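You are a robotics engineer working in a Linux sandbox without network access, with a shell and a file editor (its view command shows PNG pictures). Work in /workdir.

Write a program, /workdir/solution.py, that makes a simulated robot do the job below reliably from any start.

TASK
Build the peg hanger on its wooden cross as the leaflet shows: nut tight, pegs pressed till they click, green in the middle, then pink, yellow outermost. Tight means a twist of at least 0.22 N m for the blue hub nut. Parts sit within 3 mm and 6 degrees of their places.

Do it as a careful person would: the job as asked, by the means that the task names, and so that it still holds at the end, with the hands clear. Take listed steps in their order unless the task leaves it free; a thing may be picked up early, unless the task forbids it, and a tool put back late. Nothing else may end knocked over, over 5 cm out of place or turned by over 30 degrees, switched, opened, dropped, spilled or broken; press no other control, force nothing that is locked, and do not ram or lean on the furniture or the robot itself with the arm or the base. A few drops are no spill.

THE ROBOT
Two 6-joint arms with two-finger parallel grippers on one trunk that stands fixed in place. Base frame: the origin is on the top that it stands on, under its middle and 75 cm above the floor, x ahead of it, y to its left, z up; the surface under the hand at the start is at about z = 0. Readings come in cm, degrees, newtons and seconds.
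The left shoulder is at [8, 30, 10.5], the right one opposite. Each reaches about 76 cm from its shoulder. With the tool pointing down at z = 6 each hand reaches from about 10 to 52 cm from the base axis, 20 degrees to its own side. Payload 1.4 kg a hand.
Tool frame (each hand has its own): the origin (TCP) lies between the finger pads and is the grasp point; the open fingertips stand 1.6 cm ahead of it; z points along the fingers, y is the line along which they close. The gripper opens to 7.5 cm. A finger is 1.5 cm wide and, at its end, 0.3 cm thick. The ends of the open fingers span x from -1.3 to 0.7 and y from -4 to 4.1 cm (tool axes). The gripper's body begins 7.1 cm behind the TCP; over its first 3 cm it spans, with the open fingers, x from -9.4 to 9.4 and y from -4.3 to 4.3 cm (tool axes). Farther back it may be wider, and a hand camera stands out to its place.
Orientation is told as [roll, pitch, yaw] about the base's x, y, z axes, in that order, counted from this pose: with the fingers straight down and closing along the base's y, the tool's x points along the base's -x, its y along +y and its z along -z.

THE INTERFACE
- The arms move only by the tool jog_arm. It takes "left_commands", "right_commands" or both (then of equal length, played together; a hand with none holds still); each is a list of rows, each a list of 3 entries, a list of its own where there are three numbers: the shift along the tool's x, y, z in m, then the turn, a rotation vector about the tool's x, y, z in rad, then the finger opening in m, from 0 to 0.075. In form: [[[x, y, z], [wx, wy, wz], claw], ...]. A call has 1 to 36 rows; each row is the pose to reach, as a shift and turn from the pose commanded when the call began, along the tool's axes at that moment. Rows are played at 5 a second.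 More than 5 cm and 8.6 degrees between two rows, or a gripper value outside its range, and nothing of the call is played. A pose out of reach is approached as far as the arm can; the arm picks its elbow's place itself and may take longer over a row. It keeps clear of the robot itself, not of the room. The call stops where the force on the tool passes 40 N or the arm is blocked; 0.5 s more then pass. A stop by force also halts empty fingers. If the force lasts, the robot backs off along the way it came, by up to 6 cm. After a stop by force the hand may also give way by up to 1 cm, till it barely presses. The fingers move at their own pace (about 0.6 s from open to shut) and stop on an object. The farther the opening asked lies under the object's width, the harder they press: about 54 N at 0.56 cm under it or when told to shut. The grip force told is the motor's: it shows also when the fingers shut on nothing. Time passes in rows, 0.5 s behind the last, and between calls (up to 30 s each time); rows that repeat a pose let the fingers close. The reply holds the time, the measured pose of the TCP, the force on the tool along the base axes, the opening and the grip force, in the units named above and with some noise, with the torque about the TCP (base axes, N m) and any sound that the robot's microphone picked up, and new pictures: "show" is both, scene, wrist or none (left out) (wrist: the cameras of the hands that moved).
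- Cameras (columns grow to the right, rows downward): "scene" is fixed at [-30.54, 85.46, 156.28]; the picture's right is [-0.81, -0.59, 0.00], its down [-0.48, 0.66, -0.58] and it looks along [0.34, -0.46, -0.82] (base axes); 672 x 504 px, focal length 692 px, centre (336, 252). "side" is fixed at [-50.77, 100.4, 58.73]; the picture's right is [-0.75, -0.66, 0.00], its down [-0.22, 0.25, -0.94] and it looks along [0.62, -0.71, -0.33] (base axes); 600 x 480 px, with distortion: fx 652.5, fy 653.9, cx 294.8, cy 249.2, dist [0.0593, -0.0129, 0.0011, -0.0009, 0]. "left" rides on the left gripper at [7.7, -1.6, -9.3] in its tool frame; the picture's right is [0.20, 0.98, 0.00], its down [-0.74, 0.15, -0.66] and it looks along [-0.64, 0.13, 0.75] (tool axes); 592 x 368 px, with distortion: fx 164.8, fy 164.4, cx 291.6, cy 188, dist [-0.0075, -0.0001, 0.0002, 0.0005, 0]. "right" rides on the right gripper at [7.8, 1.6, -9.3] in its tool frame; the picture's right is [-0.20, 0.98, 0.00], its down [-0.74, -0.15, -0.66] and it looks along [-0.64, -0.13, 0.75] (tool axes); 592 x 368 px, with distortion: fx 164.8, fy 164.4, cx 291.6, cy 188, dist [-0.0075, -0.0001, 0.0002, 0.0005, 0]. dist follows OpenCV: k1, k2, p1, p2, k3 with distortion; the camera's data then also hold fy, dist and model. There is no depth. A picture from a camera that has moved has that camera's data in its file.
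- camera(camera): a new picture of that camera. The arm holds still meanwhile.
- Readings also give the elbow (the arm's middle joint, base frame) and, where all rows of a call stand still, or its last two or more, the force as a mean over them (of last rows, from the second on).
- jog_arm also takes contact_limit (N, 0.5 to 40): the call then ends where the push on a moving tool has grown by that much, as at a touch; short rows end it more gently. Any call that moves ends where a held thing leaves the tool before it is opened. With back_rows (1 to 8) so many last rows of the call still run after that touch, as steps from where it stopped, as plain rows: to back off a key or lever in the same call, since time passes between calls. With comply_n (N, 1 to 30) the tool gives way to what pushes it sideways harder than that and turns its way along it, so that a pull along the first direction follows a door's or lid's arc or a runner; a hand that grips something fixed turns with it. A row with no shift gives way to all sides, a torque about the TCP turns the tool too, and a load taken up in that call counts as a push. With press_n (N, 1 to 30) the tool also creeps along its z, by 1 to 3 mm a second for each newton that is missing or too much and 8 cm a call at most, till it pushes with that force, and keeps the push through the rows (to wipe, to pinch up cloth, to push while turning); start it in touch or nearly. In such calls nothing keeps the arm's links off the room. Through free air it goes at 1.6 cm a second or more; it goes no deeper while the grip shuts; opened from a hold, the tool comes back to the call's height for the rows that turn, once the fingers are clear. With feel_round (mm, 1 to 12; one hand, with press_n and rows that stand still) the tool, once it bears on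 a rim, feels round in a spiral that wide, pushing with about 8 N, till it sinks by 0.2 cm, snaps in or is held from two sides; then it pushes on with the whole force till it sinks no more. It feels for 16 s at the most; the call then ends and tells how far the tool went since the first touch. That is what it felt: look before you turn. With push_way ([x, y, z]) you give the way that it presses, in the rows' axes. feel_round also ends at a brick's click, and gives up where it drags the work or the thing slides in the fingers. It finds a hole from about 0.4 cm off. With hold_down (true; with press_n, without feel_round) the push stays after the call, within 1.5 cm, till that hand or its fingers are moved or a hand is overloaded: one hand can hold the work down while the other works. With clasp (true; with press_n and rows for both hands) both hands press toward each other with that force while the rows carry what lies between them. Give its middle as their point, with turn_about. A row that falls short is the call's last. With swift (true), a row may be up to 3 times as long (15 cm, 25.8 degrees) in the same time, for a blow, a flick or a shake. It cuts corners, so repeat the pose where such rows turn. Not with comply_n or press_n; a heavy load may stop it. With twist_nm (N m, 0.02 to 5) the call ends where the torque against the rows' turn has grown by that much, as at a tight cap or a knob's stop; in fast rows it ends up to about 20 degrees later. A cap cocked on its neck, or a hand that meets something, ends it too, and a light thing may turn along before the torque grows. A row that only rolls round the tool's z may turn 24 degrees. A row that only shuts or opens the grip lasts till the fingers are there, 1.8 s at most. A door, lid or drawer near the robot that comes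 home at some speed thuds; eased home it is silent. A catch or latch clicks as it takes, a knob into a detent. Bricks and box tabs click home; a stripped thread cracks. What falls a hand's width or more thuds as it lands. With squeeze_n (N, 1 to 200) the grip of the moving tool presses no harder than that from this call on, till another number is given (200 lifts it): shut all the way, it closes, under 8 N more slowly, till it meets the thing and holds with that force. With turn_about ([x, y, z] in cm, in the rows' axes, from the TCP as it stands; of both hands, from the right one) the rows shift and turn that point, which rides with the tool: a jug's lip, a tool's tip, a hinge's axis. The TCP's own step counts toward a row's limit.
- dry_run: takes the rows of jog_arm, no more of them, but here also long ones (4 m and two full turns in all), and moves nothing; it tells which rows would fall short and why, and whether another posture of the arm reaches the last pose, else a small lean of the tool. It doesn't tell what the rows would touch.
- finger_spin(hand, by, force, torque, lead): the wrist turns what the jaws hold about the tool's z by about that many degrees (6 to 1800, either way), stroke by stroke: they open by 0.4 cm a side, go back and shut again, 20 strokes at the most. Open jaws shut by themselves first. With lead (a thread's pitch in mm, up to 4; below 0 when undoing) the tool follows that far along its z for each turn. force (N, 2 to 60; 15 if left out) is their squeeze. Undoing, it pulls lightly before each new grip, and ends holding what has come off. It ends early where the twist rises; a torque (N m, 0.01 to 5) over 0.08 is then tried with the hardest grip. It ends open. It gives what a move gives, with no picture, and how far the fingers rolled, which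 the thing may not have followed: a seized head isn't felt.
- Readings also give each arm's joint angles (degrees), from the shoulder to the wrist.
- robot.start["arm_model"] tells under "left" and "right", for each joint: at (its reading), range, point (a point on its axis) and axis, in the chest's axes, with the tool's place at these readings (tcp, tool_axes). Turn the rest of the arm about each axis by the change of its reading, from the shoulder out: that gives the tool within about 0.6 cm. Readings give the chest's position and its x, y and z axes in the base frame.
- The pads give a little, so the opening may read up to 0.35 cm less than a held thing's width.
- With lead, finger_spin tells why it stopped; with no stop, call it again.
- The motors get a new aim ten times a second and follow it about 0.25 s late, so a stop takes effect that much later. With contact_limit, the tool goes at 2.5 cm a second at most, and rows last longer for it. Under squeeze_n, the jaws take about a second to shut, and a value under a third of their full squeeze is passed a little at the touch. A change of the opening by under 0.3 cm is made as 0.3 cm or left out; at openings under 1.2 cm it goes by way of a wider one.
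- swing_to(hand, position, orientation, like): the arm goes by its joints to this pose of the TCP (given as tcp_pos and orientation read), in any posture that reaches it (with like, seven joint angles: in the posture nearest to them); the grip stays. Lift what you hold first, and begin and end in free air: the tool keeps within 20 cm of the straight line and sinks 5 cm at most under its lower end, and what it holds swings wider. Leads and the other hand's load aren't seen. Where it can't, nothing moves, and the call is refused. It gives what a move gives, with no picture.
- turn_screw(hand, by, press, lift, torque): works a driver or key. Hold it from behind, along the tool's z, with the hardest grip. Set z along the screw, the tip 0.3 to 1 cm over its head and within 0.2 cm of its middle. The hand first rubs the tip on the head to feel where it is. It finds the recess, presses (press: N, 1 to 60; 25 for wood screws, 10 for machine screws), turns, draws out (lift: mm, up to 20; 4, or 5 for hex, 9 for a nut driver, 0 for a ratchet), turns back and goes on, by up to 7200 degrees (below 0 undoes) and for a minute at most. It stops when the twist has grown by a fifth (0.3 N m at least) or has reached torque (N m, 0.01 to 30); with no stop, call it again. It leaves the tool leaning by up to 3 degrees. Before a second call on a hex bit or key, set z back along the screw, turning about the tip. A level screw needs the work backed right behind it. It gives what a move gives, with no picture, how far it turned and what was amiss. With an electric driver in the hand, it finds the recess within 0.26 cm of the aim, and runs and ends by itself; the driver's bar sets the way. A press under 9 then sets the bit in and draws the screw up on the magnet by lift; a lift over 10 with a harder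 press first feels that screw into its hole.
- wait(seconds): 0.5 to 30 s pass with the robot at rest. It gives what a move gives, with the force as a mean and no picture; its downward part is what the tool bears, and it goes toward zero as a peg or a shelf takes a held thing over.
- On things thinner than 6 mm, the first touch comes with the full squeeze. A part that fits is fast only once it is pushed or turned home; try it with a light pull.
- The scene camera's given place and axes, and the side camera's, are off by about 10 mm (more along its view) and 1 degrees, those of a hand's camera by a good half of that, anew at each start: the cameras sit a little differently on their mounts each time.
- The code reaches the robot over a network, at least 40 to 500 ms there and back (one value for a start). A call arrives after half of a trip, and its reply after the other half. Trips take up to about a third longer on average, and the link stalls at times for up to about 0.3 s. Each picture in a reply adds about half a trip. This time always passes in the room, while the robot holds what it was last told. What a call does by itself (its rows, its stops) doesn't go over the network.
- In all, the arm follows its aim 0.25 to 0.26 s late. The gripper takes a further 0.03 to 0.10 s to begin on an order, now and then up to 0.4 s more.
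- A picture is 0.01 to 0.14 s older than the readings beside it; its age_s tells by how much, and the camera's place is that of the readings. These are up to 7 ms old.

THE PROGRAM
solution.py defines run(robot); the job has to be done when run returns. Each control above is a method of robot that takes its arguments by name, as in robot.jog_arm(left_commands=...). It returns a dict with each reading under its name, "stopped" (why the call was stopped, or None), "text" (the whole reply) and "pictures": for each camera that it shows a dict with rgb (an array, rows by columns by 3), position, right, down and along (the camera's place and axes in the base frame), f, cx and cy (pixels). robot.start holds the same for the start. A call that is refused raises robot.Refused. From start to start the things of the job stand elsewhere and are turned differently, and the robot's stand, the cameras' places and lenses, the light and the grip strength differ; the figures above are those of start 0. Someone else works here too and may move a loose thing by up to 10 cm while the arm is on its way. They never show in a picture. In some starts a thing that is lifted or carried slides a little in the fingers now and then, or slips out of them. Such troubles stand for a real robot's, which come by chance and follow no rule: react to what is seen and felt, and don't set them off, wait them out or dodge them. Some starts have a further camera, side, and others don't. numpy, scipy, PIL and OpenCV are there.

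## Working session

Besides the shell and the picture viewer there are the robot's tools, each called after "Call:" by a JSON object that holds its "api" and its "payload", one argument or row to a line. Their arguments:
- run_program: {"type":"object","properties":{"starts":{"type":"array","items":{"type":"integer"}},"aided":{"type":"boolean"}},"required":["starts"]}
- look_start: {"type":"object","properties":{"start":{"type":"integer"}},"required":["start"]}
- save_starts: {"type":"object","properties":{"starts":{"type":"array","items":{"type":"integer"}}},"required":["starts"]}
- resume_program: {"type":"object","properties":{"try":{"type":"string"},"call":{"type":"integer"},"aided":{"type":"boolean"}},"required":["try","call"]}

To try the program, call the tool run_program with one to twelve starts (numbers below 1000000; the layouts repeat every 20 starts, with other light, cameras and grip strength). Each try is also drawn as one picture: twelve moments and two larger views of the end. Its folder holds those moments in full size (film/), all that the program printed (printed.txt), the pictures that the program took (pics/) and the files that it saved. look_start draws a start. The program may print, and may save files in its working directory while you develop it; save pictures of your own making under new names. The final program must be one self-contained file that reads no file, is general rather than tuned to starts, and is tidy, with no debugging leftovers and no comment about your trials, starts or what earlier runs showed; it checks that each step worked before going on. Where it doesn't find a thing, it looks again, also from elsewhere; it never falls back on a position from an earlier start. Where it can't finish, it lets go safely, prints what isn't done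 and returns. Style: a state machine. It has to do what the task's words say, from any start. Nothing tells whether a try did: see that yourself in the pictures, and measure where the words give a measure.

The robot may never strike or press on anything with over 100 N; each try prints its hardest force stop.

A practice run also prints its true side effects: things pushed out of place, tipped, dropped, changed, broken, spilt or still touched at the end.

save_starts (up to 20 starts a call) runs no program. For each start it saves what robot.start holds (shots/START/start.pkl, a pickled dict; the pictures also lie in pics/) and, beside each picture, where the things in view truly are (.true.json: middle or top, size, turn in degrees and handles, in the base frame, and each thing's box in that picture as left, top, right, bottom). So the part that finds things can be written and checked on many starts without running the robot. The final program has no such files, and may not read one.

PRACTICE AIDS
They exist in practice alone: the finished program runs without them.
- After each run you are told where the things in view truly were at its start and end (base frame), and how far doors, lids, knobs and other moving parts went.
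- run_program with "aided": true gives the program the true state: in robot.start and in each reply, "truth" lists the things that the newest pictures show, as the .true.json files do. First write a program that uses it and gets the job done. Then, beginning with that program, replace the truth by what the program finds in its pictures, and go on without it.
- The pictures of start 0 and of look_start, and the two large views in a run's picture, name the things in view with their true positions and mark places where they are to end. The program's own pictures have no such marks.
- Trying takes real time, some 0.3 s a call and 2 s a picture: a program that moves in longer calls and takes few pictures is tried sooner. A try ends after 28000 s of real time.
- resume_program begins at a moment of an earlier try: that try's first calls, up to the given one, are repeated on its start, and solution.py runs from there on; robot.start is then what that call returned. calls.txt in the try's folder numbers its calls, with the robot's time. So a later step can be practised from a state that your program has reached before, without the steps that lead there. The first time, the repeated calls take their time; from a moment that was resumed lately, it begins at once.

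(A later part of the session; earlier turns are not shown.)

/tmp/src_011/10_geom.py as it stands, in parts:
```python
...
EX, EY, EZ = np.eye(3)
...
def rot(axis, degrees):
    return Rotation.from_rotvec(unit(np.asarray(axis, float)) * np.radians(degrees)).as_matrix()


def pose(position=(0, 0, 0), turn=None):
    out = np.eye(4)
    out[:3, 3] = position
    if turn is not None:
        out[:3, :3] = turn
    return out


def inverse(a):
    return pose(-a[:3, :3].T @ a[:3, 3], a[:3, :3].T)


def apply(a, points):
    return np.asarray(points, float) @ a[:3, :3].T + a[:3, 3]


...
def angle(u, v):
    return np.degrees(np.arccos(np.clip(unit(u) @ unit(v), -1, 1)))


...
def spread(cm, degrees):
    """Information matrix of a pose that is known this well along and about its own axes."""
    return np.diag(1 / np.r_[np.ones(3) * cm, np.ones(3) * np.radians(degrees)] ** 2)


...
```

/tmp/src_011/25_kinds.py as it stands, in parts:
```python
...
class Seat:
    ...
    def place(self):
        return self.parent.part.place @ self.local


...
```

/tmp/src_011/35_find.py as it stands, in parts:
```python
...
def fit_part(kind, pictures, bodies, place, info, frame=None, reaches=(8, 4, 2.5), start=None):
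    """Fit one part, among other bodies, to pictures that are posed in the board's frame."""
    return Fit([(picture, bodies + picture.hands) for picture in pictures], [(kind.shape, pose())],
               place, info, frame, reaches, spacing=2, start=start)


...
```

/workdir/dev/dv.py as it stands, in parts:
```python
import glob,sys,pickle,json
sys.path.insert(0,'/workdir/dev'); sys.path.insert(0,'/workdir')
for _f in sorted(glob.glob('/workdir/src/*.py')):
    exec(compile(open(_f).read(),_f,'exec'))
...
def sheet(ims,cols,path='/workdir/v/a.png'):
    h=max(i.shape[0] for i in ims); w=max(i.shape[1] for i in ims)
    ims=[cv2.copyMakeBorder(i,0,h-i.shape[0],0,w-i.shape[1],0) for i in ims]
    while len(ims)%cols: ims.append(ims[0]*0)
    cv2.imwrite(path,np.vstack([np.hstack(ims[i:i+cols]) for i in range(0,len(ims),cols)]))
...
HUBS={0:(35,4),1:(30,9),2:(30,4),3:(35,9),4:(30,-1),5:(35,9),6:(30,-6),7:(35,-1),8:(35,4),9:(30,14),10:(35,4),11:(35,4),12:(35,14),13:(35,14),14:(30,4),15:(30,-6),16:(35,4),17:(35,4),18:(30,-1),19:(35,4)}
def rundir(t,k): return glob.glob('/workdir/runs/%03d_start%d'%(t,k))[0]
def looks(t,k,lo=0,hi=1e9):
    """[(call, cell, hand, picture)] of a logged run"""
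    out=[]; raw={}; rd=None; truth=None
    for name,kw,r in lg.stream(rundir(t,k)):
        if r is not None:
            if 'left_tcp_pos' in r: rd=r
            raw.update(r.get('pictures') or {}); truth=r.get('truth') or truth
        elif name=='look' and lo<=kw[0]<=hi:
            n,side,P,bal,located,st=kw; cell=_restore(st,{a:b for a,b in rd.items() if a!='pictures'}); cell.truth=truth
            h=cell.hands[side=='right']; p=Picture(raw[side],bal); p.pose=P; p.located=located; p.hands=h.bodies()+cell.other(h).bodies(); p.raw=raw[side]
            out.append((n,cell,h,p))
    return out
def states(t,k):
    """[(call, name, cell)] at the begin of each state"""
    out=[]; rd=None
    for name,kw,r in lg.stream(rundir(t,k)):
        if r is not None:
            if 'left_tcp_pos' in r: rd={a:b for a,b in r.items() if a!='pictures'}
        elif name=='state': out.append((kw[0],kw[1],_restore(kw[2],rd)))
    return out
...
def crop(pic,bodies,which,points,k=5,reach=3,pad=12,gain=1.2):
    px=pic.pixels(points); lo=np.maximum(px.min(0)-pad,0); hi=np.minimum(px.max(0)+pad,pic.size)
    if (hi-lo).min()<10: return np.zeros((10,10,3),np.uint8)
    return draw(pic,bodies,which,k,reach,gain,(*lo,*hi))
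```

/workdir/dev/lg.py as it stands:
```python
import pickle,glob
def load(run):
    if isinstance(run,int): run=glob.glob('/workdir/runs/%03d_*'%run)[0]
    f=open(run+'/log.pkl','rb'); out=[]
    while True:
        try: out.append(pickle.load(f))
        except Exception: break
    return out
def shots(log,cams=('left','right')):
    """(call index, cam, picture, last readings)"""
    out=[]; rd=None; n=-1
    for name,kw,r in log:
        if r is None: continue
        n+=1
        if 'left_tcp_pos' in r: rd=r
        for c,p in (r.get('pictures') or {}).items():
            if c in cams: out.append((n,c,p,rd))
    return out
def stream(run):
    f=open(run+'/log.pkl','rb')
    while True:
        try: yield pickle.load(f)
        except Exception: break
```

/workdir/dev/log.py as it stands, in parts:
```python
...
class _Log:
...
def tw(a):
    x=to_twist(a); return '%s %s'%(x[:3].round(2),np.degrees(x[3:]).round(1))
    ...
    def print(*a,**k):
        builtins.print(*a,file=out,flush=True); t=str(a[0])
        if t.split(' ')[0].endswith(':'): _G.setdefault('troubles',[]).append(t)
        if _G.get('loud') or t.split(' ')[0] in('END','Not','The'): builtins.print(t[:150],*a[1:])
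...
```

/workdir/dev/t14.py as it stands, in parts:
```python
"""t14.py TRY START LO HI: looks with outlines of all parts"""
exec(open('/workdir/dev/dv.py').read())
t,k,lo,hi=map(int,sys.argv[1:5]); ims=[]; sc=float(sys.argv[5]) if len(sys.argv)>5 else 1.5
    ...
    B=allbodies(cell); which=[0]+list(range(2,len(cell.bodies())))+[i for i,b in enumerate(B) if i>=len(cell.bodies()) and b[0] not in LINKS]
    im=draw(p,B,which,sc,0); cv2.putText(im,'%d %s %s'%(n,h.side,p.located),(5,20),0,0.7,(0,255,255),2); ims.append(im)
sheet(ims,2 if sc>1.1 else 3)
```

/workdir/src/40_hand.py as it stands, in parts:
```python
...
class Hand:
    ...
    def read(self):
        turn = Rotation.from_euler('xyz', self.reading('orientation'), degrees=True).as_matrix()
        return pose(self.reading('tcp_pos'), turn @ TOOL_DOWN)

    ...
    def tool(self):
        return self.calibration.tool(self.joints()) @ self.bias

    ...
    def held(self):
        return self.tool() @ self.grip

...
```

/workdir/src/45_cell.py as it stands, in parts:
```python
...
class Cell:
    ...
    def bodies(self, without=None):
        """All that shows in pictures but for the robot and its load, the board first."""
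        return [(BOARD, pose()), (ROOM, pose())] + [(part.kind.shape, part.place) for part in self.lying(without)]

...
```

```bash
cd /workdir && export OMP_NUM_THREADS=1 && grep -v "peg \[" runs/012_start38/trace.txt | cut -c1-200 | head -90
```

```text
LOCATE n=0 t=0 cpu=1 
SURVEY n=3 t=14 cpu=11 
      hub [ 0.01 -0.01  5.9 ] y0.0 t0.0 | off [ 0.01 -0.01  0.  ] y-90.0 t0 
      white arm [-10.81  34.59   1.83] y99.8 t0.9 | off [-0.01 -0.01  0.03] y100.0 t0 
      white arm [ 5.42 18.69  1.83] y-50.5 t148.4 | off [ 0.32  0.09 -0.57] y130.0 t10 
      white arm [-0.27 40.04  1.48] y-120.1 t5.3 | off [0.03 0.04 0.08] y-120.0 t5 
      white arm [ 9.05 37.35  1.65] y141.8 t8.0 | off [ 0.05 -0.05  0.05] y142.0 t9 
      blue nut [-6.18 19.4   2.26] y-100.7 t0.7 | off [ 0.02 -0.   -0.04] y167.0 t0 
CHOOSE n=11 t=42 cpu=52 
FETCH n=11 t=42 cpu=53 left white arm cost 2.5 seat grasp [3.2  0.   2.04] lean 12/12 open 3.4 end [ 2.41 -0.01  8.3 ]
    measure 12 blue nut sup 0.00/0 [-6.18 19.4   2.26] y-100.7 t0.7 | off [ 0.02 -0.   -0.04] y167.0 t0
    shut 15 1.09 57.7
CARRY n=17 t=84 cpu=55 
    sight 19 [0.14 0.11 4.2 ] [-0.2 -1.2  0.8] [ 7.27  0.17 13.6 ] y0.8 t1.2 | off [-0.03 -0.03  0.  ] y1.0 t1 F [-0.5, -0.1, 0.6]
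ALIGN n=19 t=94 cpu=57 left white arm cost 0.9 seat grasp [ 3.16 -0.01  2.04] lean 11/11 open 3.3 end [ 2.4  -0.02  8.3 ]
    sight 22 [-0.   -0.14  1.21] [-0.1  0.5 -0.2] [ 7.15 -0.16 10.47] y-0.2 t0.5 | off [-0.05 -0.06  0.07] y0.0 t1 F [3.3, -4.0, 2.1]
    sight 23 [-0.06  0.01  1.33] [-0.5 -0.1 -0.3] [ 7.08 -0.02 10.65] y-0.3 t0.5 | off [-0.02 -0.02  0.05] y0.0 t1 F [1.4, -1.7, 0.6]
PRESS n=23 t=100 cpu=58 
    push 25 F [2.3, -1.2, 8.6]
    push 26 F [-2.6, 3.2, -1.7]
    sight 27 [ 0.07 -0.06  0.14] [-0.2 -0.3 -0.1] [ 7.23 -0.09  9.47] y-0.1 t0.3 | off [ 0.03 -0.09  0.07] y0.0 t0 F [-1.6, 1.4, -0.8]
CHOOSE n=31 t=110 cpu=60 
FETCH n=31 t=110 cpu=60 left white arm cost 0.7 seat grasp [ 3.53 -0.    1.74] lean 3/4 open 3.4 end [0.01 2.37 8.31]
    shut 35 1.09 58.1
CARRY n=37 t=123 cpu=61 
    sight 40 [-0.   -0.    3.86] [ 0.5 -2.2  0.2] [ 0.01  7.09 13.36] y90.2 t2.2 | off [ 0.01 -0.01  0.16] y90.0 t0 F [-0.7, 1.6, -1.6]
ALIGN n=40 t=131 cpu=62 left white arm cost 0.5 seat grasp [ 3.46 -0.    1.64] lean 3/6 open 3.3 end [0.02 2.38 8.31]
    sight 43 [-0.11  0.07  1.53] [ 0.6  1.3 -0.4] [-0.02  7.06 10.74] y89.6 t1.4 | off [-0.02  0.06  0.14] y90.0 t2 F [0.5, -0.2, -0.2]
    sight 44 [ 0.18 -0.03  1.5 ] [1.2 1.3 0. ] [ 0.05  7.34 10.71] y90.0 t1.8 | off [-0.05  0.04  0.11] y90.0 t2 F [-0.5, 1.8, -0.1]
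    sight 45 [ 0.02 -0.05  1.45] [-0.2  0.1 -0.2] [ 0.07  7.16 10.75] y89.8 t0.3 | off [-0.03 -0.04  0.05] y90.0 t3 F [-0.7, 1.5, -0.1]
PRESS n=45 t=138 cpu=65 
    push 47 F [0.4, -1.2, 9.4]
    push 48 F [0.4, 0.7, -0.2]
    sight 49 [-0.01  0.06  0.05] [ 0.2 -0.2  0.4] [-0.08  7.13  9.37] y90.4 t0.3 | off [0.02 0.03 0.07] y90.0 t3 F [0.1, 0.4, 2.6]
CHOOSE n=53 t=149 cpu=66 
FETCH n=53 t=149 cpu=70 right white arm cost 23.2 DETOUR grasp [ 6.77 -0.   -0.63] lean 36/36 open 3.4 end [ -2.8  -13.19   2.16]
CHOOSE n=55 t=164 cpu=71 
FETCH n=55 t=164 cpu=76 right white arm cost 8.4 DETOUR grasp [6.   0.   2.05] lean 23/4 open 3.4 end [-9.17 -5.25  0.76]
CHOOSE n=57 t=177 cpu=77 
FETCH n=57 t=177 cpu=81 right white arm cost 7.4 DETOUR grasp [4.5  0.   2.05] lean 24/8 open 3.4 end [-9.17 -5.25  0.76]
    shut 64 0.44 57.9
FETCH: the fingers did not shut squarely on the white arm
RECOVER n=64 t=190 cpu=82 
SURVEY n=65 t=191 cpu=82 
    measure 69 pink peg sup 0.89/9 [ -0.5  -25.1    4.65] y-90.1 t0.3 | off [-0.   -0.1   0.15] y-90.0 t0
    measure 69 pink peg sup 0.29/14 [  6.56 -31.03   4.55] y-90.1 t0.6 | off [ 0.06 -0.03  0.05] y-90.0 t0
    measure 69 yellow peg sup 0.79/14 [ -0.52 -30.99   4.37] y-92.9 t0.5 | off [-0.02  0.01 -0.13] y-90.0 t0
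      hub [-0.03  0.01  5.9 ] y-0.0 t0.0 | off [-0.03  0.01  0.  ] y-90.0 t0 
      white arm [ 7.22 -0.13  9.31] y-1.6 t0.1 | off [ 0.02 -0.03  0.01] y-1.0 t0 seat [ 0.1  -0.01  0.01] [-0.1  0.1 -1.6]
      white arm [ 5.18 18.87  3.22] y120.5 t30.0 | off [-0.92 -0.73  1.02] y129.0 t81 
      white arm [0.03 7.11 9.3 ] y88.8 t0.1 | off [0.03 0.01 0.  ] y89.0 t0 seat [-0.05  0.04  0.  ] [ 0.1  0.1 -1.2]
      white arm [ 8.99 37.25  1.73] y141.9 t7.1 | off [-0.01 -0.15  0.13] y142.0 t9 
      blue nut [-6.13 19.43  2.27] y-100.5 t1.5 | off [ 0.07  0.03 -0.03] y167.0 t0 
CHOOSE n=69 t=207 cpu=85 
FETCH n=69 t=207 cpu=88 left white arm cost 8.5 DETOUR grasp [ 3.8 -0.   2. ] lean 45/20 open 3.4 end [-10.75   6.83   0.76]
CHOOSE n=70 t=216 cpu=89 
FETCH n=70 t=216 cpu=93 left white arm cost 19.5 DETOUR grasp [7.09 1.15 0.55] lean 8/8 open 3.3 end [-11.03   7.39   2.62]
    shut 76 0.99 57.9
SET_DOWN n=78 t=231 cpu=94 left white arm cost 19.5 DETOUR grasp [7.09 1.15 0.55] lean 3/8 open 3.3 end [-11.03   7.39   2.62]
SET_DOWN: the left hand finds no clear way
RECOVER n=79 t=237 cpu=100 
SET_DOWN n=79 t=237 cpu=101 left white arm cost 18.1 DETOUR grasp [7.26 1.   0.55] lean 4/4 open 3.2 end [-11.01  10.35   2.56]
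SURVEY n=86 t=262 cpu=106 
      hub [-0.01 -0.01  5.9 ] y0.0 t0.0 | off [-0.01 -0.01  0.  ] y-90.0 t0 
      white arm [ 7.23 -0.11  9.32] y-1.4 t0.1 | off [ 0.03 -0.01  0.02] y-1.0 t0 seat [0.1  0.01 0.02] [-0.1  0.1 -1.4]
      white arm [0.01 7.16 9.32] y88.7 t0.1 | off [0.01 0.06 0.02] y89.0 t0 seat [0.02 0.08 0.02] [ 0.   0.1 -1.3]
      white arm [ 8.95 37.46  1.69] y140.4 t6.1 | off [-0.05  0.06  0.09] y142.0 t9 
      blue nut [-6.16 19.4   2.24] y-100.7 t0.7 | off [ 0.04 -0.   -0.06] y167.0 t0 
CHOOSE n=109 t=426 cpu=225 
FETCH n=109 t=426 cpu=226 left white arm cost 6.2 DETOUR grasp [ 3.7  -0.    2.02] lean 22/16 open 3.4 end [ -3.25 -14.17   0.76]
    shut 115 1.09 57.7
SET_DOWN n=117 t=462 cpu=231 left white arm cost 6.2 DETOUR grasp [ 3.7  -0.    2.02] lean 23/16 open 3.4 end [ -3.25 -14.17   0.76]
CHOOSE n=124 t=478 cpu=234 
FETCH n=124 t=478 cpu=234 right white arm cost 2.3 seat grasp [ 3.7  -0.    2.02] lean 16/16 open 3.4 end [-0.02 -2.41  8.3 ]
    measure 126 pink peg sup 0.00/0 [ -0.52 -25.02   4.54] y-91.4 t0.2 | off [-0.02 -0.02  0.04] y-90.0 t0
    shut 131 1.1 58.0
CARRY n=133 t=500 cpu=237 
    grip changed [-0.1  -0.03 -0.4 ] [-1.1  1.3  0.2]
    sight 135 [-0.02 -0.09  4.53] [-1.1 -1.4  0. ] [-0.04 -7.08 13.94] y-90.0 t1.8 | off [-0.04 -0.08  0.04] y-90.0 t2 F [-1.1, -0.2, -1.4]
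ALIGN n=135 t=513 cpu=241 right white arm cost 0.8 seat grasp [ 3.5  -0.02  1.92] lean 20/18 open 3.3 end [ 0.03 -2.38  8.3 ]
    sight 138 [0.07 0.14 1.5 ] [-0.4  0.  -0.1] [ 0.16 -7.21 10.79] y-90.1 t0.4 | off [-0.04 -0.01 -0.01] y-90.0 t0 F [-0.7, -0.6, -0.1]
    sight 139 [0.09 0.12 1.12] [-0.2  0.3 -0.1] [ 0.12 -7.25 10.38] y-90.1 t0.4 | off [ 0.02 -0.05  0.08] y-90.0 t0 F [1.1, 1.8, 0.7]
    sight 140 [0.05 0.05 1.15] [ 0.2 -0.1 -0.1] [ 0.05 -7.21 10.44] y-90.1 t0.2 | off [-0.05 -0.01  0.04] y-90.0 t1 F [0.1, -0.2, -0.3]
PRESS n=140 t=521 cpu=244 
    push 142 F [0.3, -0.7, 6.6]
    push 143 F [-0.6, -1.2, -0.7]
    sight 144 [ 0.01 -0.12  0.08] [ 0.1 -0.7  0.2] [-0.13 -7.24  9.42] y-89.8 t0.7 | off [-0.03 -0.04  0.02] y-90.0 t1 F [-0.7, -0.7, -0.5]
CHOOSE n=148 t=532 cpu=246 
CHOOSE: no white arm is to be seen
FINISH n=148 t=532 cpu=246 
```

```bash
cd /workdir && export OMP_NUM_THREADS=1 && grep -v "peg \[" runs/012_start36/trace.txt | cut -c1-200 | head -75
```

```text
LOCATE n=0 t=0 cpu=1 
SURVEY n=3 t=14 cpu=10 
      hub [0.02 0.01 5.9 ] y-0.0 t0.0 | off [0.02 0.01 0.  ] y-90.0 t0 
      white arm [ 3.15 17.99  2.72] y0.0 t0.2 | off [-0.05 -0.01  0.02] y0.0 t0 
      white arm [-3.91 34.57  1.84] y-175.9 t0.7 | off [-0.01 -0.03  0.04] y-176.0 t0 
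      white arm [ 8.36 27.68  2.51] y58.7 t14.0 | off [-0.04 -0.02  0.01] y59.0 t13 
      white arm [ 9.97 38.8   1.06] y10.9 t0.8 | off [0.07 0.   0.06] y11.0 t0 
      blue nut [-14.64  19.09   2.04] y52.8 t10.6 | off [ 0.06 -0.01  0.04] y-14.0 t12 
CHOOSE n=11 t=43 cpu=56 
FETCH n=11 t=43 cpu=58 left white arm cost 1.7 seat grasp [3.03 0.   1.69] lean 15/16 open 3.4 end [2.42 0.01 8.3 ]
    shut 18 1.1 57.9
CARRY n=20 t=87 cpu=60 
    sight 23 [ 0.22 -0.05  4.59] [-0.5 -0.5  0.2] [ 7.36 -0.05 13.93] y0.2 t0.7 | off [-0.04 -0.05  0.03] y0.0 t1 F [-1.3, 0.5, -0.5]
ALIGN n=23 t=97 cpu=61 left white arm cost 0.8 seat grasp [ 2.94 -0.01  1.58] lean 15/16 open 3.3 end [ 2.4  -0.02  8.3 ]
    sight 26 [0.03 0.   1.31] [ 0.1  0.2 -0. ] [ 7.19 -0.02 10.6 ] y-0.0 t0.2 | off [-0.01 -0.02  0.1 ] y0.0 t0 F [1.3, -2.0, 0.4]
PRESS n=26 t=101 cpu=61 
    push 28 F [0.8, -0.9, 9.2]
    push 29 F [-1.4, 0.5, -0.1]
    sight 30 [ 0.06 -0.06  0.27] [-0.4 -0.6  0.1] [ 7.2  -0.06  9.62] y0.1 t0.7 | off [0.   0.04 0.02] y0.0 t1 F [-0.4, 1.7, 0.0]
CHOOSE n=34 t=113 cpu=63 
FETCH n=34 t=113 cpu=64 left white arm cost 2.4 seat grasp [3.59 0.   1.74] lean 12/12 open 3.4 end [0.   2.39 8.31]
    measure 35 blue nut sup 0.00/0 [-14.64  19.09   2.04] y52.8 t10.6 | off [ 0.06 -0.01  0.04] y-14.0 t12
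    shut 38 1.1 57.7
CARRY n=40 t=125 cpu=65 
    sight 42 [ 0.27 -0.12  4.24] [-0.1 -1.  -0.1] [ 0.09  7.38 13.63] y89.9 t1.0 | off [-0.11 -0.02  0.03] y90.0 t1 F [1.0, 0.0, 0.4]
ALIGN n=42 t=135 cpu=67 left white arm cost 1.6 seat grasp [ 3.58 -0.04  1.62] lean 13/13 open 3.3 end [-0.04  2.38  8.3 ]
    grip changed [-0.51  0.17  0.98] [0.5 0.1 0.7]
    sight 45 [0.23 0.29 0.46] [-0.6  0.3 -0.5] [-0.27  7.36  9.73] y89.5 t0.7 | off [-0.17  0.26 -0.97] y90.0 t1 F [0.1, -1.0, 1.1]
    grip changed [-0.19  0.07  0.79] [ 0.  -0.3 -0.5]
    sight 46 [0.13 0.01 0.35] [-0.2 -0.1  0.5] [-0.08  7.25  9.66] y90.5 t0.2 | off [-0.28  0.25 -1.84] y90.0 t1 F [-2.3, -0.5, -0.6]
    grip changed [-0.38  0.07  1.02] [-0.5 -0.1 -0.3]
    sight 47 [0.15 0.01 0.33] [ 0.6 -0.2  0.6] [-0.07  7.28  9.65] y90.6 t0.7 | off [-0.37  0.48 -2.85] y90.0 t1 F [-1.3, 0.2, -1.5]
    grip changed [-0.25  0.03  0.6 ] [-0.4  0.1 -0.2]
    sight 48 [0.1  0.13 0.38] [ 1.1 -0.1  0.3] [-0.16  7.23  9.68] y90.3 t1.1 | off [-0.46  0.53 -3.52] y90.0 t1 F [0.9, 0.5, 0.8]
PRESS n=48 t=149 cpu=74 
    push 50 F [0.0, -0.3, 0.4]
    push 51 F [-0.2, 0.6, -0.2]
    grip changed [-1.39  0.01 -1.08] [-0.   0.7 -0.4]
    sight 52 [1.65 0.22 0.42] [ 0.7  0.1 -0.1] [-0.21  8.78  9.7 ] y89.9 t0.7 | off [-0.41  2.08 -2.8 ] y89.0 t1 F [-0.9, 1.3, -1.2]
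CARRY n=53 t=160 cpu=76 
    grip changed [ 1.53 -0.05 -1.06] [ 1.4  8.3 -0.1]
    sight 55 [-1.91 -0.09  5.64] [-1.3  8.4  0.6] [ 0.01  5.32 14.22] y90.5 t8.5 | off [-0.39  0.32 -1.88] y89.0 t1 F [-1.2, 1.1, -1.0]
SET_DOWN n=55 t=162 cpu=78 left white arm cost 3.2 DETOUR grasp [ 2.91 -0.35  3.29] lean 5/4 open 3.3 end [-4.83 15.75  0.76]
    ! 57 None None OUT OF REACH
    gauge failed 58
    gauge failed 59
CHOOSE n=63 t=196 cpu=87 
FETCH n=63 t=196 cpu=88 left white arm cost 0.8 seat grasp [ 3.45 -0.    1.75] lean 2/0 open 3.4 end [-0.01  2.38  8.29]
    ! 64 None None OUT OF REACH
    shut 72 1.1 57.8
CARRY n=74 t=219 cpu=90 
    sight 76 [ 0.21 -0.06  4.21] [-0.3 -1.6 -0.1] [ 0.06  7.32 13.63] y89.9 t1.7 | off [-0.04  0.02  0.03] y90.0 t1 F [-1.8, 0.4, -0.9]
ALIGN n=76 t=227 cpu=91 left white arm cost 0.5 seat grasp [3.57 0.01 1.8 ] lean 3/2 open 3.3 end [-0.01  2.4   8.29]
    sight 79 [-0.1   0.18  1.34] [ 0.4  0.5 -0.5] [-0.14  7.06 10.59] y89.5 t0.7 | off [-0.04  0.06  0.09] y90.0 t1 F [-0.3, 0.0, -1.3]
    sight 80 [-0.03  0.1   1.42] [ 0.6  0.5 -0.2] [-0.08  7.14 10.67] y89.8 t0.8 | off [0.02 0.04 0.07] y90.0 t1 F [0.0, 0.7, -0.6]
PRESS n=80 t=233 cpu=93 
    push 82 F [-0.2, 0.9, 7.2]
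    push 83 F [-0.8, 0.4, 0.4]
    sight 84 [ 0.03 -0.01  0.06] [0.1 0.1 0.3] [-0.03  7.18  9.33] y90.3 t0.2 | off [-0.03 -0.02  0.03] y91.0 t1 F [0.4, 0.2, 0.3]
CHOOSE n=88 t=245 cpu=94 
FETCH n=88 t=245 cpu=95 left white arm cost 2.3 seat grasp [3.1  0.   2.02] lean 16/16 open 3.4 end [-0.01 -2.4   8.29]
    shut 93 1.09 57.9
CARRY n=95 t=259 cpu=96 
    grip changed [ 0.18  0.   -0.18] [0.3 1.1 0.1]
    sight 98 [-0.53  0.05  4.49] [0.6 1.2 0.3] [ 0.08 -6.65 13.69] y-89.7 t1.3 | off [-0.02  0.15  0.09] y-90.0 t1 F [-0.6, 1.3, -0.4]
ALIGN n=98 t=272 cpu=99 left white arm cost 0.9 seat grasp [3.28 0.   1.85] lean 17/17 open 3.3 end [ 0.02 -2.4   8.29]
    sight 101 [ 0.26 -0.04  1.43] [-0.7 -0.8 -0.4] [-0.04 -7.39 10.79] y-90.4 t1.1 | off [-0.04  0.01  0.09] y-90.0 t1 F [2.9, -2.0, 1.7]
    sight 102 [-0.01  0.03  1.32] [-0.6 -0.2 -0.2] [ 0.03 -7.14 10.62] y-90.2 t0.6 | off [-0.07  0.06  0.02] y-90.0 t1 F [1.6, -1.4, 0.2]
PRESS n=102 t=279 cpu=101 
    push 104 F [0.0, 0.3, 6.9]
    push 105 F [1.8, -2.6, 0.5]
    sight 106 [-0.03 -0.01  0.15] [ 0.5 -0.2  0.2] [ 0.01 -7.12  9.46] y-89.8 t0.5 | off [-0.09  0.08  0.06] y-90.0 t1 F [-0.9, 1.5, -0.7]
CHOOSE n=110 t=291 cpu=102 
FETCH n=110 t=291 cpu=103 left white arm cost 1.7 seat grasp [ 4.65 -0.    1.75] lean 0/0 open 3.4 end [-2.39 -0.01  8.29]
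FETCH: the fingers do not get down to the white arm
```

```bash
cd /workdir && export OMP_NUM_THREADS=1 && cat dev/t14.py && cat > dev/t32.py <<'EOF'
exec(open('/workdir/dev/dv.py').read())
t,k,lo,hi=map(int,sys.argv[1:5]); ims=[]
for n,cell,h,p in looks(t,k,lo,hi):
    w=[x for x in cell.hands if x.part][0]; B=[(w.part.kind.shape,w.held())]+cell.bodies()+p.hands
    pts=apply(w.held(),w.part.kind.shape.corners); im=crop(p,B,[0],np.vstack([pts,pts+2*EZ]),k=int(sys.argv[5]) if sys.argv[5:] else 4)
    im=cv2.resize(im,None,fx=min(1,520/im.shape[1],330/im.shape[0]),fy=min(1,520/im.shape[1],330/im.shape[0])); cv2.putText(im,'%d %s %s'%(n,h.side,p.located),(3,14),0,.5,(0,255,255)); ims.append(im)
    print(n,h.side,p.located,'cam',p.pose[:3,3],tw(h.bias))
sheet(ims,2)
EOF
python dev/t32.py 12 36 42 46
```

```text
"""t14.py TRY START LO HI: looks with outlines of all parts"""
exec(open('/workdir/dev/dv.py').read())
t,k,lo,hi=map(int,sys.argv[1:5]); ims=[]; sc=float(sys.argv[5]) if len(sys.argv)>5 else 1.5
for n,cell,h,p in looks(t,k,lo,hi):
    if len(sys.argv)>6 and h.side!=sys.argv[6]: continue
    B=allbodies(cell); which=[0]+list(range(2,len(cell.bodies())))+[i for i,b in enumerate(B) if i>=len(cell.bodies()) and b[0] not in LINKS]
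    im=draw(p,B,which,sc,0); cv2.putText(im,'%d %s %s'%(n,h.side,p.located),(5,20),0,0.7,(0,255,255),2); ims.append(im)
sheet(ims,2 if sc>1.1 else 3)
42 left True cam [ 1.82 -0.48 25.58] [-0.04 -0.03  0.  ] [ 0.  -0.  -0.1]
42 right True cam [-18.96   1.28  15.57] [-0.01  0.08  0.08] [-0.1 -0.  -0.1]
45 left True cam [ 1.63 -0.52 22.92] [ 0. -0. -0.] [-0.   0.  -0.1]
45 right True cam [-18.98   1.27  15.54] [0.01 0.05 0.05] [-0.  -0.  -0.1]
46 left True cam [ 2.07 -0.65 23.62] [-0.05 -0.03  0.02] [ 0.   0.  -0.1]
46 right True cam [-18.99   1.27  15.53] [0.01 0.04 0.04] [-0.  -0.  -0.1]
```

View /workdir/v/a.png

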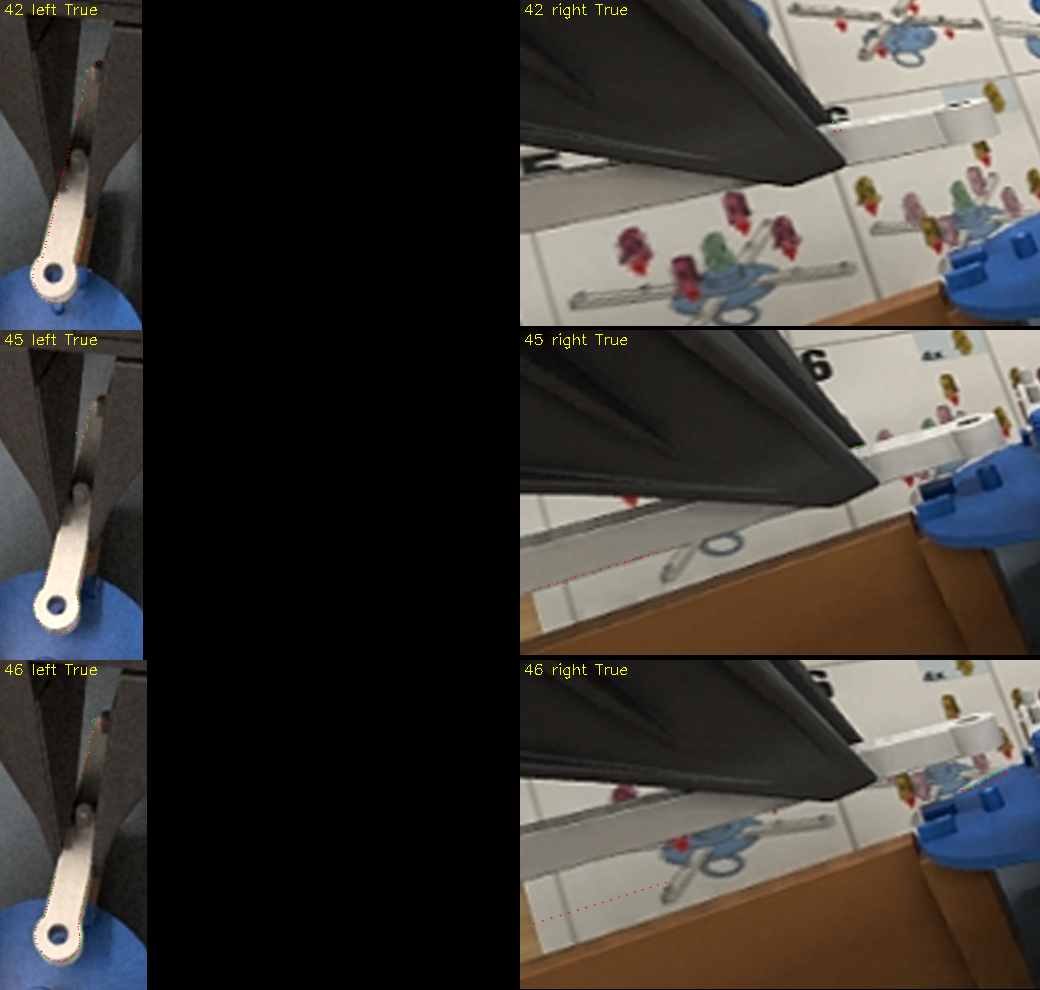

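```bash
cd /workdir && export OMP_NUM_THREADS=1 && cat > dev/t33.py <<'EOF'
exec(open('/workdir/dev/dv.py').read())
t,k=map(int,sys.argv[1:3])
for n0 in map(int,sys.argv[3:]):
    L=looks(t,k,n0,n0); cell=L[-1][1]; pics=[l[3] for l in L if l[3].located or l[2].part]
    hand=[h for h in cell.hands if h.part][0]; tool,place,bodies=hand.tool(),hand.held(),cell.bodies()
    slides = [(0,0,0),(0, 0, 0), (0, 0.8, 0)] + list(itertools.product((-0.7, 0.7), (0, 1), (0,))) + list(itertools.product((0,), (0, 1), (-12, 12, -25, 25)))
    print(n0,hand.part.kind.name,'grip',inverse(hand.grip)[:3,3])
    for i,(x,z,turn) in enumerate(slides):
        doubt=1 if i==0 else 4
        f=fit_part(hand.part.kind,pics,bodies,place,spread((0.2*doubt,0.07,0.2*doubt),(1,3*doubt,1)),tool@pose(0.8*EZ),(10,5,2.5),tool@pose((x,0,z),rot(EY,turn))@hand.grip)
        print('  ',(x,z,turn),'score %.1f sup %.2f n %d'%(f.score,f.support,f.count),tw(inverse(tool)@f.place@inverse(hand.grip)))
EOF
python dev/t33.py 12 36 45; python dev/t33.py 12 21 383
```

```text
45 white arm grip [ 3.58 -0.04  1.62]
   (0, 0, 0) score 17.2 sup 0.68 n 101 [-0.04 -0.01  0.01] [-0.5 -0.7  0.3]
   (0, 0, 0) score 17.2 sup 0.68 n 100 [-0.05 -0.    0.01] [-0.5 -0.7  0.3]
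   (0, 0.8, 0) score 14.0 sup 0.62 n 99 [-0.37  0.07  0.48] [-0.1  6.4 -0.4]
   (-0.7, 0, 0) score 16.6 sup 0.67 n 101 [-0.04 -0.01  0.  ] [-0.5 -0.9  0.3]
   (-0.7, 1, 0) score 35.6 sup 0.68 n 161 [-0.51  0.17  0.98] [0.5 0.1 0.7]
   (0.7, 0, 0) score 16.7 sup 0.69 n 101 [-0.05 -0.01 -0.01] [-0.6 -1.   0.4]
   (0.7, 1, 0) score 5.5 sup 0.51 n 102 [-0.09  0.06  0.47] [-0.3  6.7 -0.7]
   (0, 0, -12) score 17.5 sup 0.68 n 97 [-0.02 -0.01 -0.03] [-0.6 -1.3  0.4]
   (0, 0, 12) score 15.3 sup 0.70 n 106 [-0.37  0.08  0.5 ] [-0.1  6.2 -0.5]
   (0, 0, -25) score 15.0 sup 0.69 n 98 [ 0.   -0.01 -0.03] [-0.5 -1.9  0.5]
   (0, 0, 25) score 6.3 sup 0.53 n 114 [-0.4   0.08  0.54] [-0.2  7.8 -0.6]
   (0, 1, -12) score 4.9 sup 0.54 n 122 [-0.39  0.1   0.6 ] [ 0.1  5.3 -0.5]
   (0, 1, 12) score 12.4 sup 0.65 n 125 [-0.38  0.08  0.54] [-0.1  6.8 -0.5]
   (0, 1, -25) score 36.0 sup 0.69 n 160 [-0.51  0.17  0.98] [0.6 0.1 0.5]
   (0, 1, 25) score 24.5 sup 0.64 n 152 [-0.5   0.16  0.98] [0.4 0.3 0.5]Traceback (most recent call last):
  File "/workdir/dev/t33.py", line 5, in <module>
    hand=[h for h in cell.hands if h.part][0]; tool,place,bodies=hand.tool(),hand.held(),cell.bodies()
         ~~~~~~~~~~~~~~~~~~~~~~~~~~~~~~~~~^^^
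IndexError: list index out of range
```

```bash
cd /workdir && export OMP_NUM_THREADS=1 && cat dev/t22.py; grep -n "sight\|grip changed" runs/012_start21/trace.txt | sed -n '/ 37[0-9] \| 38[0-9] \| 39[0-9] /p' | cut -c1-180
```

```text
"""t22.py TRY START: plan + watch at each choose state"""
exec(open('/workdir/dev/dv.py').read())
import time
t,k=map(int,sys.argv[1:3]); lo=int(sys.argv[3]) if len(sys.argv)>3 else 0; hi=int(sys.argv[4]) if len(sys.argv)>4 else 1e9
def fake_play(h,path,show=(),**o):
    T=h.shoulder@chain(path[-1])[-1]; rd=h.cell.readings
    rd[h.side+'_tcp_pos']=T[:3,3]; rd[h.side+'_orientation']=Rotation.from_matrix(T[:3,:3]@TOOL_DOWN).as_euler('xyz',degrees=True); EV.append(h.side[0]+('R' if np.abs(path[-1]-h.home).max()<1 else 'm'))
Hand.play=fake_play
for n,name,cell in states(t,k):
    if name!='fetch' or not lo<=n<=hi: continue
    cell.readings=dict(cell.readings); EV=[]; t0=time.time()
    seat=next(s for s in cell.seats if s.part is None); plan=next_plan(cell,seat); t1=time.time()
    hand,part=plan.hand,plan.part
    take, put = part.place @ plan.grasp, plan.end @ plan.grasp
    rise = headroom(part, take) + 2
    cell.watch(hand, [take, hand.raised(take, rise), put, hand.raised(put, 4), hand.raised(put, 1.5)], part.kind, plan.approach())
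    o=cell.other(hand); cam=(o.tool()@o.mount)[:3,3]; d=plan.end[:3,3]-cam
    print(n,hand.side[0],part.kind.name,'c%.1f'%plan.cost,'seat' if plan.seat else 'D',plan.end[:3,3].round(0),'take',hand.joints_at(take).round(0),'put',hand.joints_at(put).round(0),EV,'d %.0f el %.0f side %.2f'%(np.linalg.norm(d),-np.degrees(np.arcsin(unit(d)[2])),abs(unit(d)@put[:3,1])),'%.0f+%.0fs'%(t1-t0,time.time()-t1))
264:    sight 370 [ 0.21 -0.08  4.46] [-0.3  2.1 -0.6] [-0.21 12.2  16.99] y91.7 t2.2 | off [-0.01  0.    0.09] y-88.0 t3 F [-1.0, 0.7, -0.1]
266:    sight 373 [ 0.15 -0.08  1.37] [-0.4 -0.6 -0. ] [-0.25 11.97 13.9 ] y92.4 t0.4 | off [-0.05  0.07 -0.  ] y-88.0 t1 F [-1.4, 0.4, -1.2]
267:    sight 374 [-0.04 -0.02  1.39] [-0.3 -0.  -0.1] [-0.29 11.83 13.92] y92.3 t0.2 | off [0.01 0.03 0.02] y-88.0 t1 F [-0.4, 0.0, 0.0]
271:    sight 378 [-0.12 -0.06  0.02] [-0.4  1.3 -0.3] [-0.3  11.81 12.56] y92.3 t1.4 | off [ 0.    0.01 -0.04] y-87.0 t1 F [0.3, -0.8, 2.5]
281:    sight 392 [ 0.3  -0.14  3.78] [-1.8 -3.7 -0.6] [ -0.33 -11.68  16.29] y87.3 t4.1 | off [-0.03 -0.28  0.09] y-93.0 t2 F [-0.6, -0.2, -1.0]
283:    sight 395 [ 0.02 -0.05  1.45] [ 0.1  0.2 -0.1] [ -0.32 -11.75  13.96] y87.7 t0.2 | off [-0.02 -0.25  0.06] y-92.0 t6 F [1.1, 1.4, 0.9]
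288:    sight 399 [-0.18  0.04  0.38] [0.  2.6 0. ] [ -0.43 -11.81  12.89] y87.9 t2.6 | off [-0.03 -0.21  0.29] y-92.0 t5 F [1.0, 0.2, 1.4]
```

```bash
cd /workdir && export OMP_NUM_THREADS=1 && sed -n '276,325p' runs/012_start21/trace.txt | cut -c1-180; python dev/t32.py 12 21 392 399 5
```

```text
FETCH n=383 t=828 cpu=172 right yellow peg cost 1.1 seat grasp [-0.45  0.    4.14] lean 8/8 open 3.5 end [ -0.39 -11.78   9.42]
    measure 384 yellow peg sup 0.00/0 [ -0.5  -30.98   4.53] y-89.8 t0.6 | off [-0.    0.02  0.03] y-90.0 t0
    shut 388 1.22 49.8
CARRY n=390 t=842 cpu=173 
    grip changed [0.08 0.03 0.31] [ 1.6 -3.4  0.1]
    sight 392 [ 0.3  -0.14  3.78] [-1.8 -3.7 -0.6] [ -0.33 -11.68  16.29] y87.3 t4.1 | off [-0.03 -0.28  0.09] y-93.0 t2 F [-0.6, -0.2, -1.0]
ALIGN n=392 t=847 cpu=174 right yellow peg cost 1.1 seat grasp [-0.37 -0.04  4.31] lean 7/5 open 3.4 end [ -0.38 -11.77   9.42]
    sight 395 [ 0.02 -0.05  1.45] [ 0.1  0.2 -0.1] [ -0.32 -11.75  13.96] y87.7 t0.2 | off [-0.02 -0.25  0.06] y-92.0 t6 F [1.1, 1.4, 0.9]
PRESS n=395 t=851 cpu=175 
    push 397 F [-1.4, -2.7, 6.2]
    push 398 F [-0.3, -0.4, 1.7]
    grip changed [-0.09  0.01 -0.19] [-0.6  2.9  0. ]
    sight 399 [-0.18  0.04  0.38] [0.  2.6 0. ] [ -0.43 -11.81  12.89] y87.9 t2.6 | off [-0.03 -0.21  0.29] y-92.0 t5 F [1.0, 0.2, 1.4]
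    push 400 F [-0.9, -1.2, 13.6]
    push 401 F [1.1, -0.6, 18.8]
    push 402 F [1.5, 0.0, 23.8]
    push 403 F [-1.8, -1.7, 25.2]
    push 404 F [0.4, 0.2, 1.5]
CARRY n=405 t=867 cpu=176 
    grip changed [ 0.08 -0.    0.22] [-0.4 -3.7  0.3]
    sight 407 [0.3  0.03 3.82] [ 0.2 -3.9  0.2] [ -0.49 -11.69  16.31] y87.5 t4.0 | off [-0.09 -0.29  0.01] y-92.0 t3 F [-0.8, -1.0, -1.1]
ALIGN n=407 t=869 cpu=177 right yellow peg cost 1.0 seat grasp [-0.36 -0.05  4.32] lean 7/4 open 3.4 end [ -0.47 -11.77   9.4 ]
    sight 410 [-0.19 -0.05  0.92] [ 0.2  2.2 -0.1] [ -0.42 -11.84  13.42] y87.2 t2.1 | off [-0.12 -0.24  0.02] y-92.0 t7 F [1.1, 2.1, 0.2]
    grip changed [-0.34 -0.03 -0.04] [-0.6  4.5 -0.2]
    sight 411 [-0.02  0.08  1.61] [-0.1  4.5  0.2] [ -0.54 -11.53  14.1 ] y87.6 t4.5 | off [-0.04 -0.03  0.1 ] y-92.0 t5 F [0.6, 0.3, 0.0]
CARRY n=411 t=876 cpu=180 
    sight 413 [0.17 0.03 3.59] [-0.1  0.1 -0. ] [ -0.49 -11.61  16.1 ] y87.4 t0.1 | off [ 0.01 -0.01  0.1 ] y-92.0 t1 F [-0.3, 0.1, -1.3]
ALIGN n=413 t=879 cpu=181 right yellow peg cost 0.7 seat grasp [-0.71 -0.01  4.22] lean 12/10 open 3.4 end [ -0.47 -11.77   9.41]
    grip changed [0.36 0.04 0.06] [ 0.2 -5.  -0.1]
    sight 416 [-0.06  0.08  1.38] [ 0.  -4.9  0. ] [ -0.56 -12.09  13.87] y87.4 t4.9 | off [-0.06 -0.29  0.07] y-92.0 t1 F [1.2, 1.0, 0.5]
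CARRY n=416 t=883 cpu=182 
    grip changed [-0.33 -0.05 -0.04] [-0.2  4.9  0.5]
    sight 418 [-0.07 -0.24  4.03] [-1.3  2.6 -0.2] [ -0.31 -11.7   16.52] y87.1 t2.8 | off [-0.01 -0.    0.12] y-92.0 t4 F [-1.6, -1.7, -0.6]
ALIGN n=418 t=886 cpu=183 right yellow peg cost 0.7 seat grasp [-0.68 -0.    4.22] lean 12/10 open 3.4 end [ -0.49 -11.76   9.4 ]
    sight 421 [0.02 0.08 1.36] [0.3 0.5 0.1] [ -0.52 -11.72  13.86] y87.6 t0.5 | off [-0.02 -0.12  0.06] y-92.0 t1 F [0.3, 1.0, 0.2]
PRESS n=421 t=890 cpu=184 
    push 423 F [-1.6, -0.9, 8.9]
    push 424 F [-0.2, 0.7, 2.2]
    grip changed [0.23 0.02 0.11] [ 0.4 -4.5 -0.2]
    sight 425 [0.04 0.05 0.09] [-0.4 -5.  -0.2] [ -0.52 -11.99  12.58] y87.5 t5.1 | off [-0.02 -0.19 -0.02] y-92.0 t0 F [-0.4, 0.6, 2.8]
    push 426 F [-0.6, -1.3, 14.5]
    ! 427 snap None 
    push 427 F [0.1, 0.1, 18.9]
    push 428 F [-0.3, -1.2, 0.8]
CHOOSE n=431 t=905 cpu=185 
FETCH n=431 t=905 cpu=186 right yellow peg cost 2.1 seat grasp [ 0.31 -0.    4.27] lean 11/12 open 3.5 end [-11.74   0.08   9.4 ]
    shut 435 1.22 50.2
CARRY n=437 t=916 cpu=187 
    sight 439 [0.38 0.01 4.31] [ 4.9 -2.3 -0.6] [-11.55  -0.05  16.78] y-0.9 t4.9 | off [-0.05  0.05  0.08] y0.0 t4 F [0.0, -1.6, -0.5]
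ALIGN n=439 t=925 cpu=189 right yellow peg cost 1.7 seat grasp [ 0.52 -0.02  4.2 ] lean 11/12 open 3.4 end [-11.78   0.13   9.38]
392 left True cam [ 6.64 14.88 20.9 ] [ 0.03  0.05 -0.05] [-0.   0.1 -0.1]
392 right True cam [ -1.88 -21.5   25.55] [ 0.03 -0.04 -0.02] [0. 0. 0.]
395 left True cam [ 6.64 14.87 20.91] [ 0.03  0.05 -0.04] [-0.   0.1 -0.2]
395 right True cam [ -1.44 -20.94  23.86] [ 0.03 -0.02  0.01] [0.  0.  0.1]
399 left True cam [ 6.65 14.87 20.92] [ 0.02  0.04 -0.04] [-0.   0.1 -0.1]
399 right True cam [ -1.64 -21.11  22.51] [ 0.02  0.01 -0.02] [ 0.   0.1 -0. ]
```

View /workdir/v/a.png

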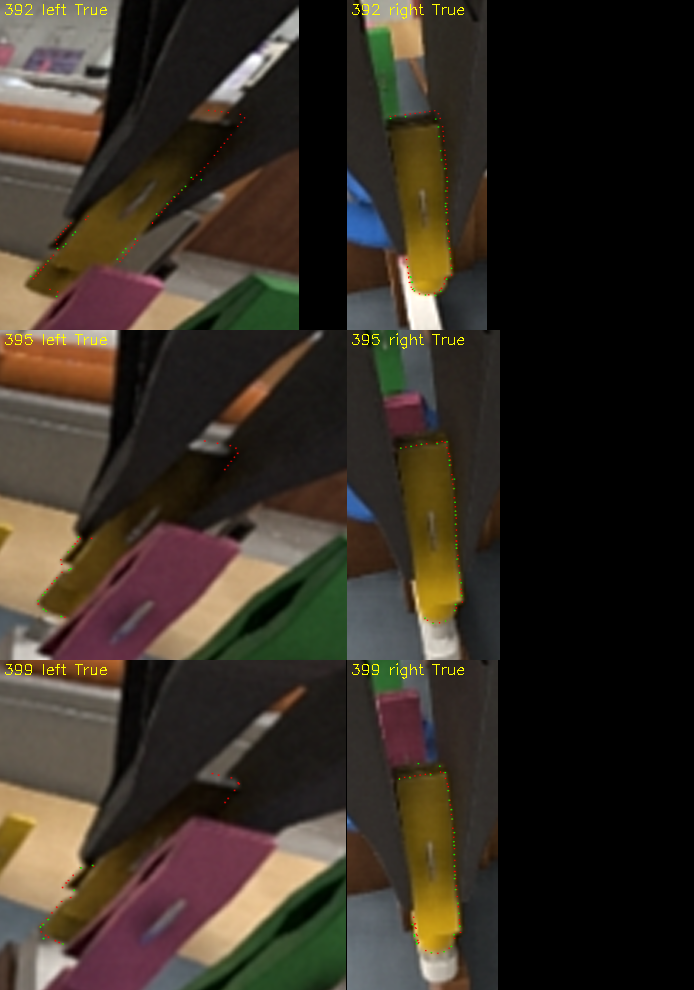

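```bash
cd /workdir && export OMP_NUM_THREADS=1 && nproc && ls runs | grep -E "^01[012]" | tr '\n' ' ' && cat > dev/t34.py <<'EOF'
"""gauge variants against the truth, before the first press of each part"""
exec(open('/workdir/dev/dv.py').read())
t,k=map(int,sys.argv[1:3]); S=states(t,k); L=looks(t,k); hub=np.array([*HUBS[k%20],0]); out=[]
def err(cell,kind,place):
    c=apply(place,{'white arm':(4.75,0,1),'blue nut':(0,0,1.5)}.get(kind.name,(0,0,3.1)))
    T=[x for x in cell.truth if 'size' in x and all(w in x['name'] for w in kind.name.split())]
    if not T: return np.full(4,np.nan)
    x=min(T,key=lambda x:np.linalg.norm(x['centre']-hub-c)); return np.r_[c-(x['centre']-hub),angle(place[:3,2],EZ)-x['tilt']]
for i,(n,name,c0) in enumerate(S):
    if name!='carry' or S[i-1][1]!='fetch': continue
    end=next((s[0] for s in S[i:] if s[1] not in('carry','align')),1e9); w=[j for j,h in enumerate(c0.hands) if h.part][0]; g0=c0.hands[w].grip
    ns=sorted({l[0] for l in L if n<l[0]<=end})
    for m in ns:
        ls=[l for l in L if l[0]==m]; cell=ls[-1][1]; hand=cell.hands[w]
        if len(ls)<2 or not hand.part: continue
        pics=[l[3] for l in ls if l[3].located or l[2].part]; tool=hand.tool(); kind=hand.part.kind; B=cell.bodies()
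        row=dict(run=(t,k,m),kind=kind.name,last=m==ns[-1],fetch=err(cell,kind,tool@g0))
        for nm,g,a,b in(('run',hand.grip,.2,3),('a20',g0,.2,3),('a10',g0,.1,1.5),('a05',g0,.05,.8),('a03',g0,.03,.4)):
            f=fit_part(kind,pics,B,tool@g,spread((a,min(a,.07),a),(min(b,1),b,min(b,1))),tool@pose(0.8*EZ),(10,5,2.5) if nm=='run' else (6,3.5,2)); row[nm]=err(cell,kind,f.place); row[nm+'s']=f.support
        out.append(row)
pickle.dump(out,open('/tmp/g_%d_%d.pkl'%(t,k),'wb'))
EOF
rm -f /tmp/g_*.pkl; ls runs | grep -E "^01[12]_" | sed 's/^0//; s/_start/ /' | xargs -P 8 -L1 timeout 560 python dev/t34.py 2>&1 | tail -5
```

```text
1
010_start0 010_start12 010_start13 010_start4 010_start6 010_start7 011_start0 011_start13 011_start6 011_start9 012_start21 012_start24 012_start26 012_start27 012_start29 012_start31 012_start34 012_start35 012_start36 012_start38 xargs: timeout: terminated by signal 9
xargs: timeout: terminated by signal 9
xargs: timeout: terminated by signal 9
xargs: timeout: terminated by signal 9
xargs: timeout: terminated by signal 9
```

```bash
cd /workdir && nproc; free -m; cat /sys/fs/cgroup/memory.max; ps aux | grep t34 | wc -l; ls /tmp/g_*.pkl
```

```text
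2
               total        used        free      shared  buff/cache   available
Mem:            3984         355        3616          13         235        3628
Swap:              0           0           0
1
/tmp/g_11_0.pkl
/tmp/g_11_6.pkl
/tmp/g_12_21.pkl
cat: /sys/fs/cgroup/memory.max: No such file or directory
```

```bash
cd /workdir && export OMP_NUM_THREADS=1 && python - <<'EOF'
s=open('dev/dv.py').read()
s=s.replace("def looks(t,k,lo=0,hi=1e9):","def looks(t,k,lo=0,hi=1e9,keep=None):").replace("elif name=='look' and lo<=kw[0]<=hi:","elif name=='look' and lo<=kw[0]<=hi and (keep is None or keep(kw[0])):")
s=s.replace("glob.glob('/workdir/src/*.py')","glob.glob(os.environ.get('SRC','/workdir/src')+'/*.py')").replace("import glob,sys,pickle,json","import glob,sys,pickle,json,os")
open('dev/dv.py','w').write(s)
s=open('dev/t34.py').read()
s=s.replace("L=looks(t,k);","L=looks(t,k,keep=lambda n:[s[1] for s in S if s[0]<n][-1:] in(['carry'],['align']));")
open('dev/t34.py','w').write(s)
EOF
rm -rf /tmp/src_012; cp -r src /tmp/src_012; (for a in "11 9" "11 13" "12 26" "12 27" "12 31" "12 34" "12 36" "12 29"; do echo $a; done | SRC=/tmp/src_012 xargs -P 2 -L1 python dev/t34.py > /tmp/t34.out 2>&1 &) ; cat dev/ed.py
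```

```text
def sub(f,a,b,n=1):
    f='/workdir/'+f; s=open(f).read(); assert s.count(a)>=1,(f,a); open(f,'w').write(s.replace(a,b) if n==0 else s.replace(a,b,n))
def between(f,a,b,new):
    """replace from the start of a up to (not including) b; b=None: to the end"""
    f='/workdir/'+f; s=open(f).read(); i=s.index(a); j=len(s) if b is None else s.index(b,i+1); open(f,'w').write(s[:i]+new+s[j:])
```

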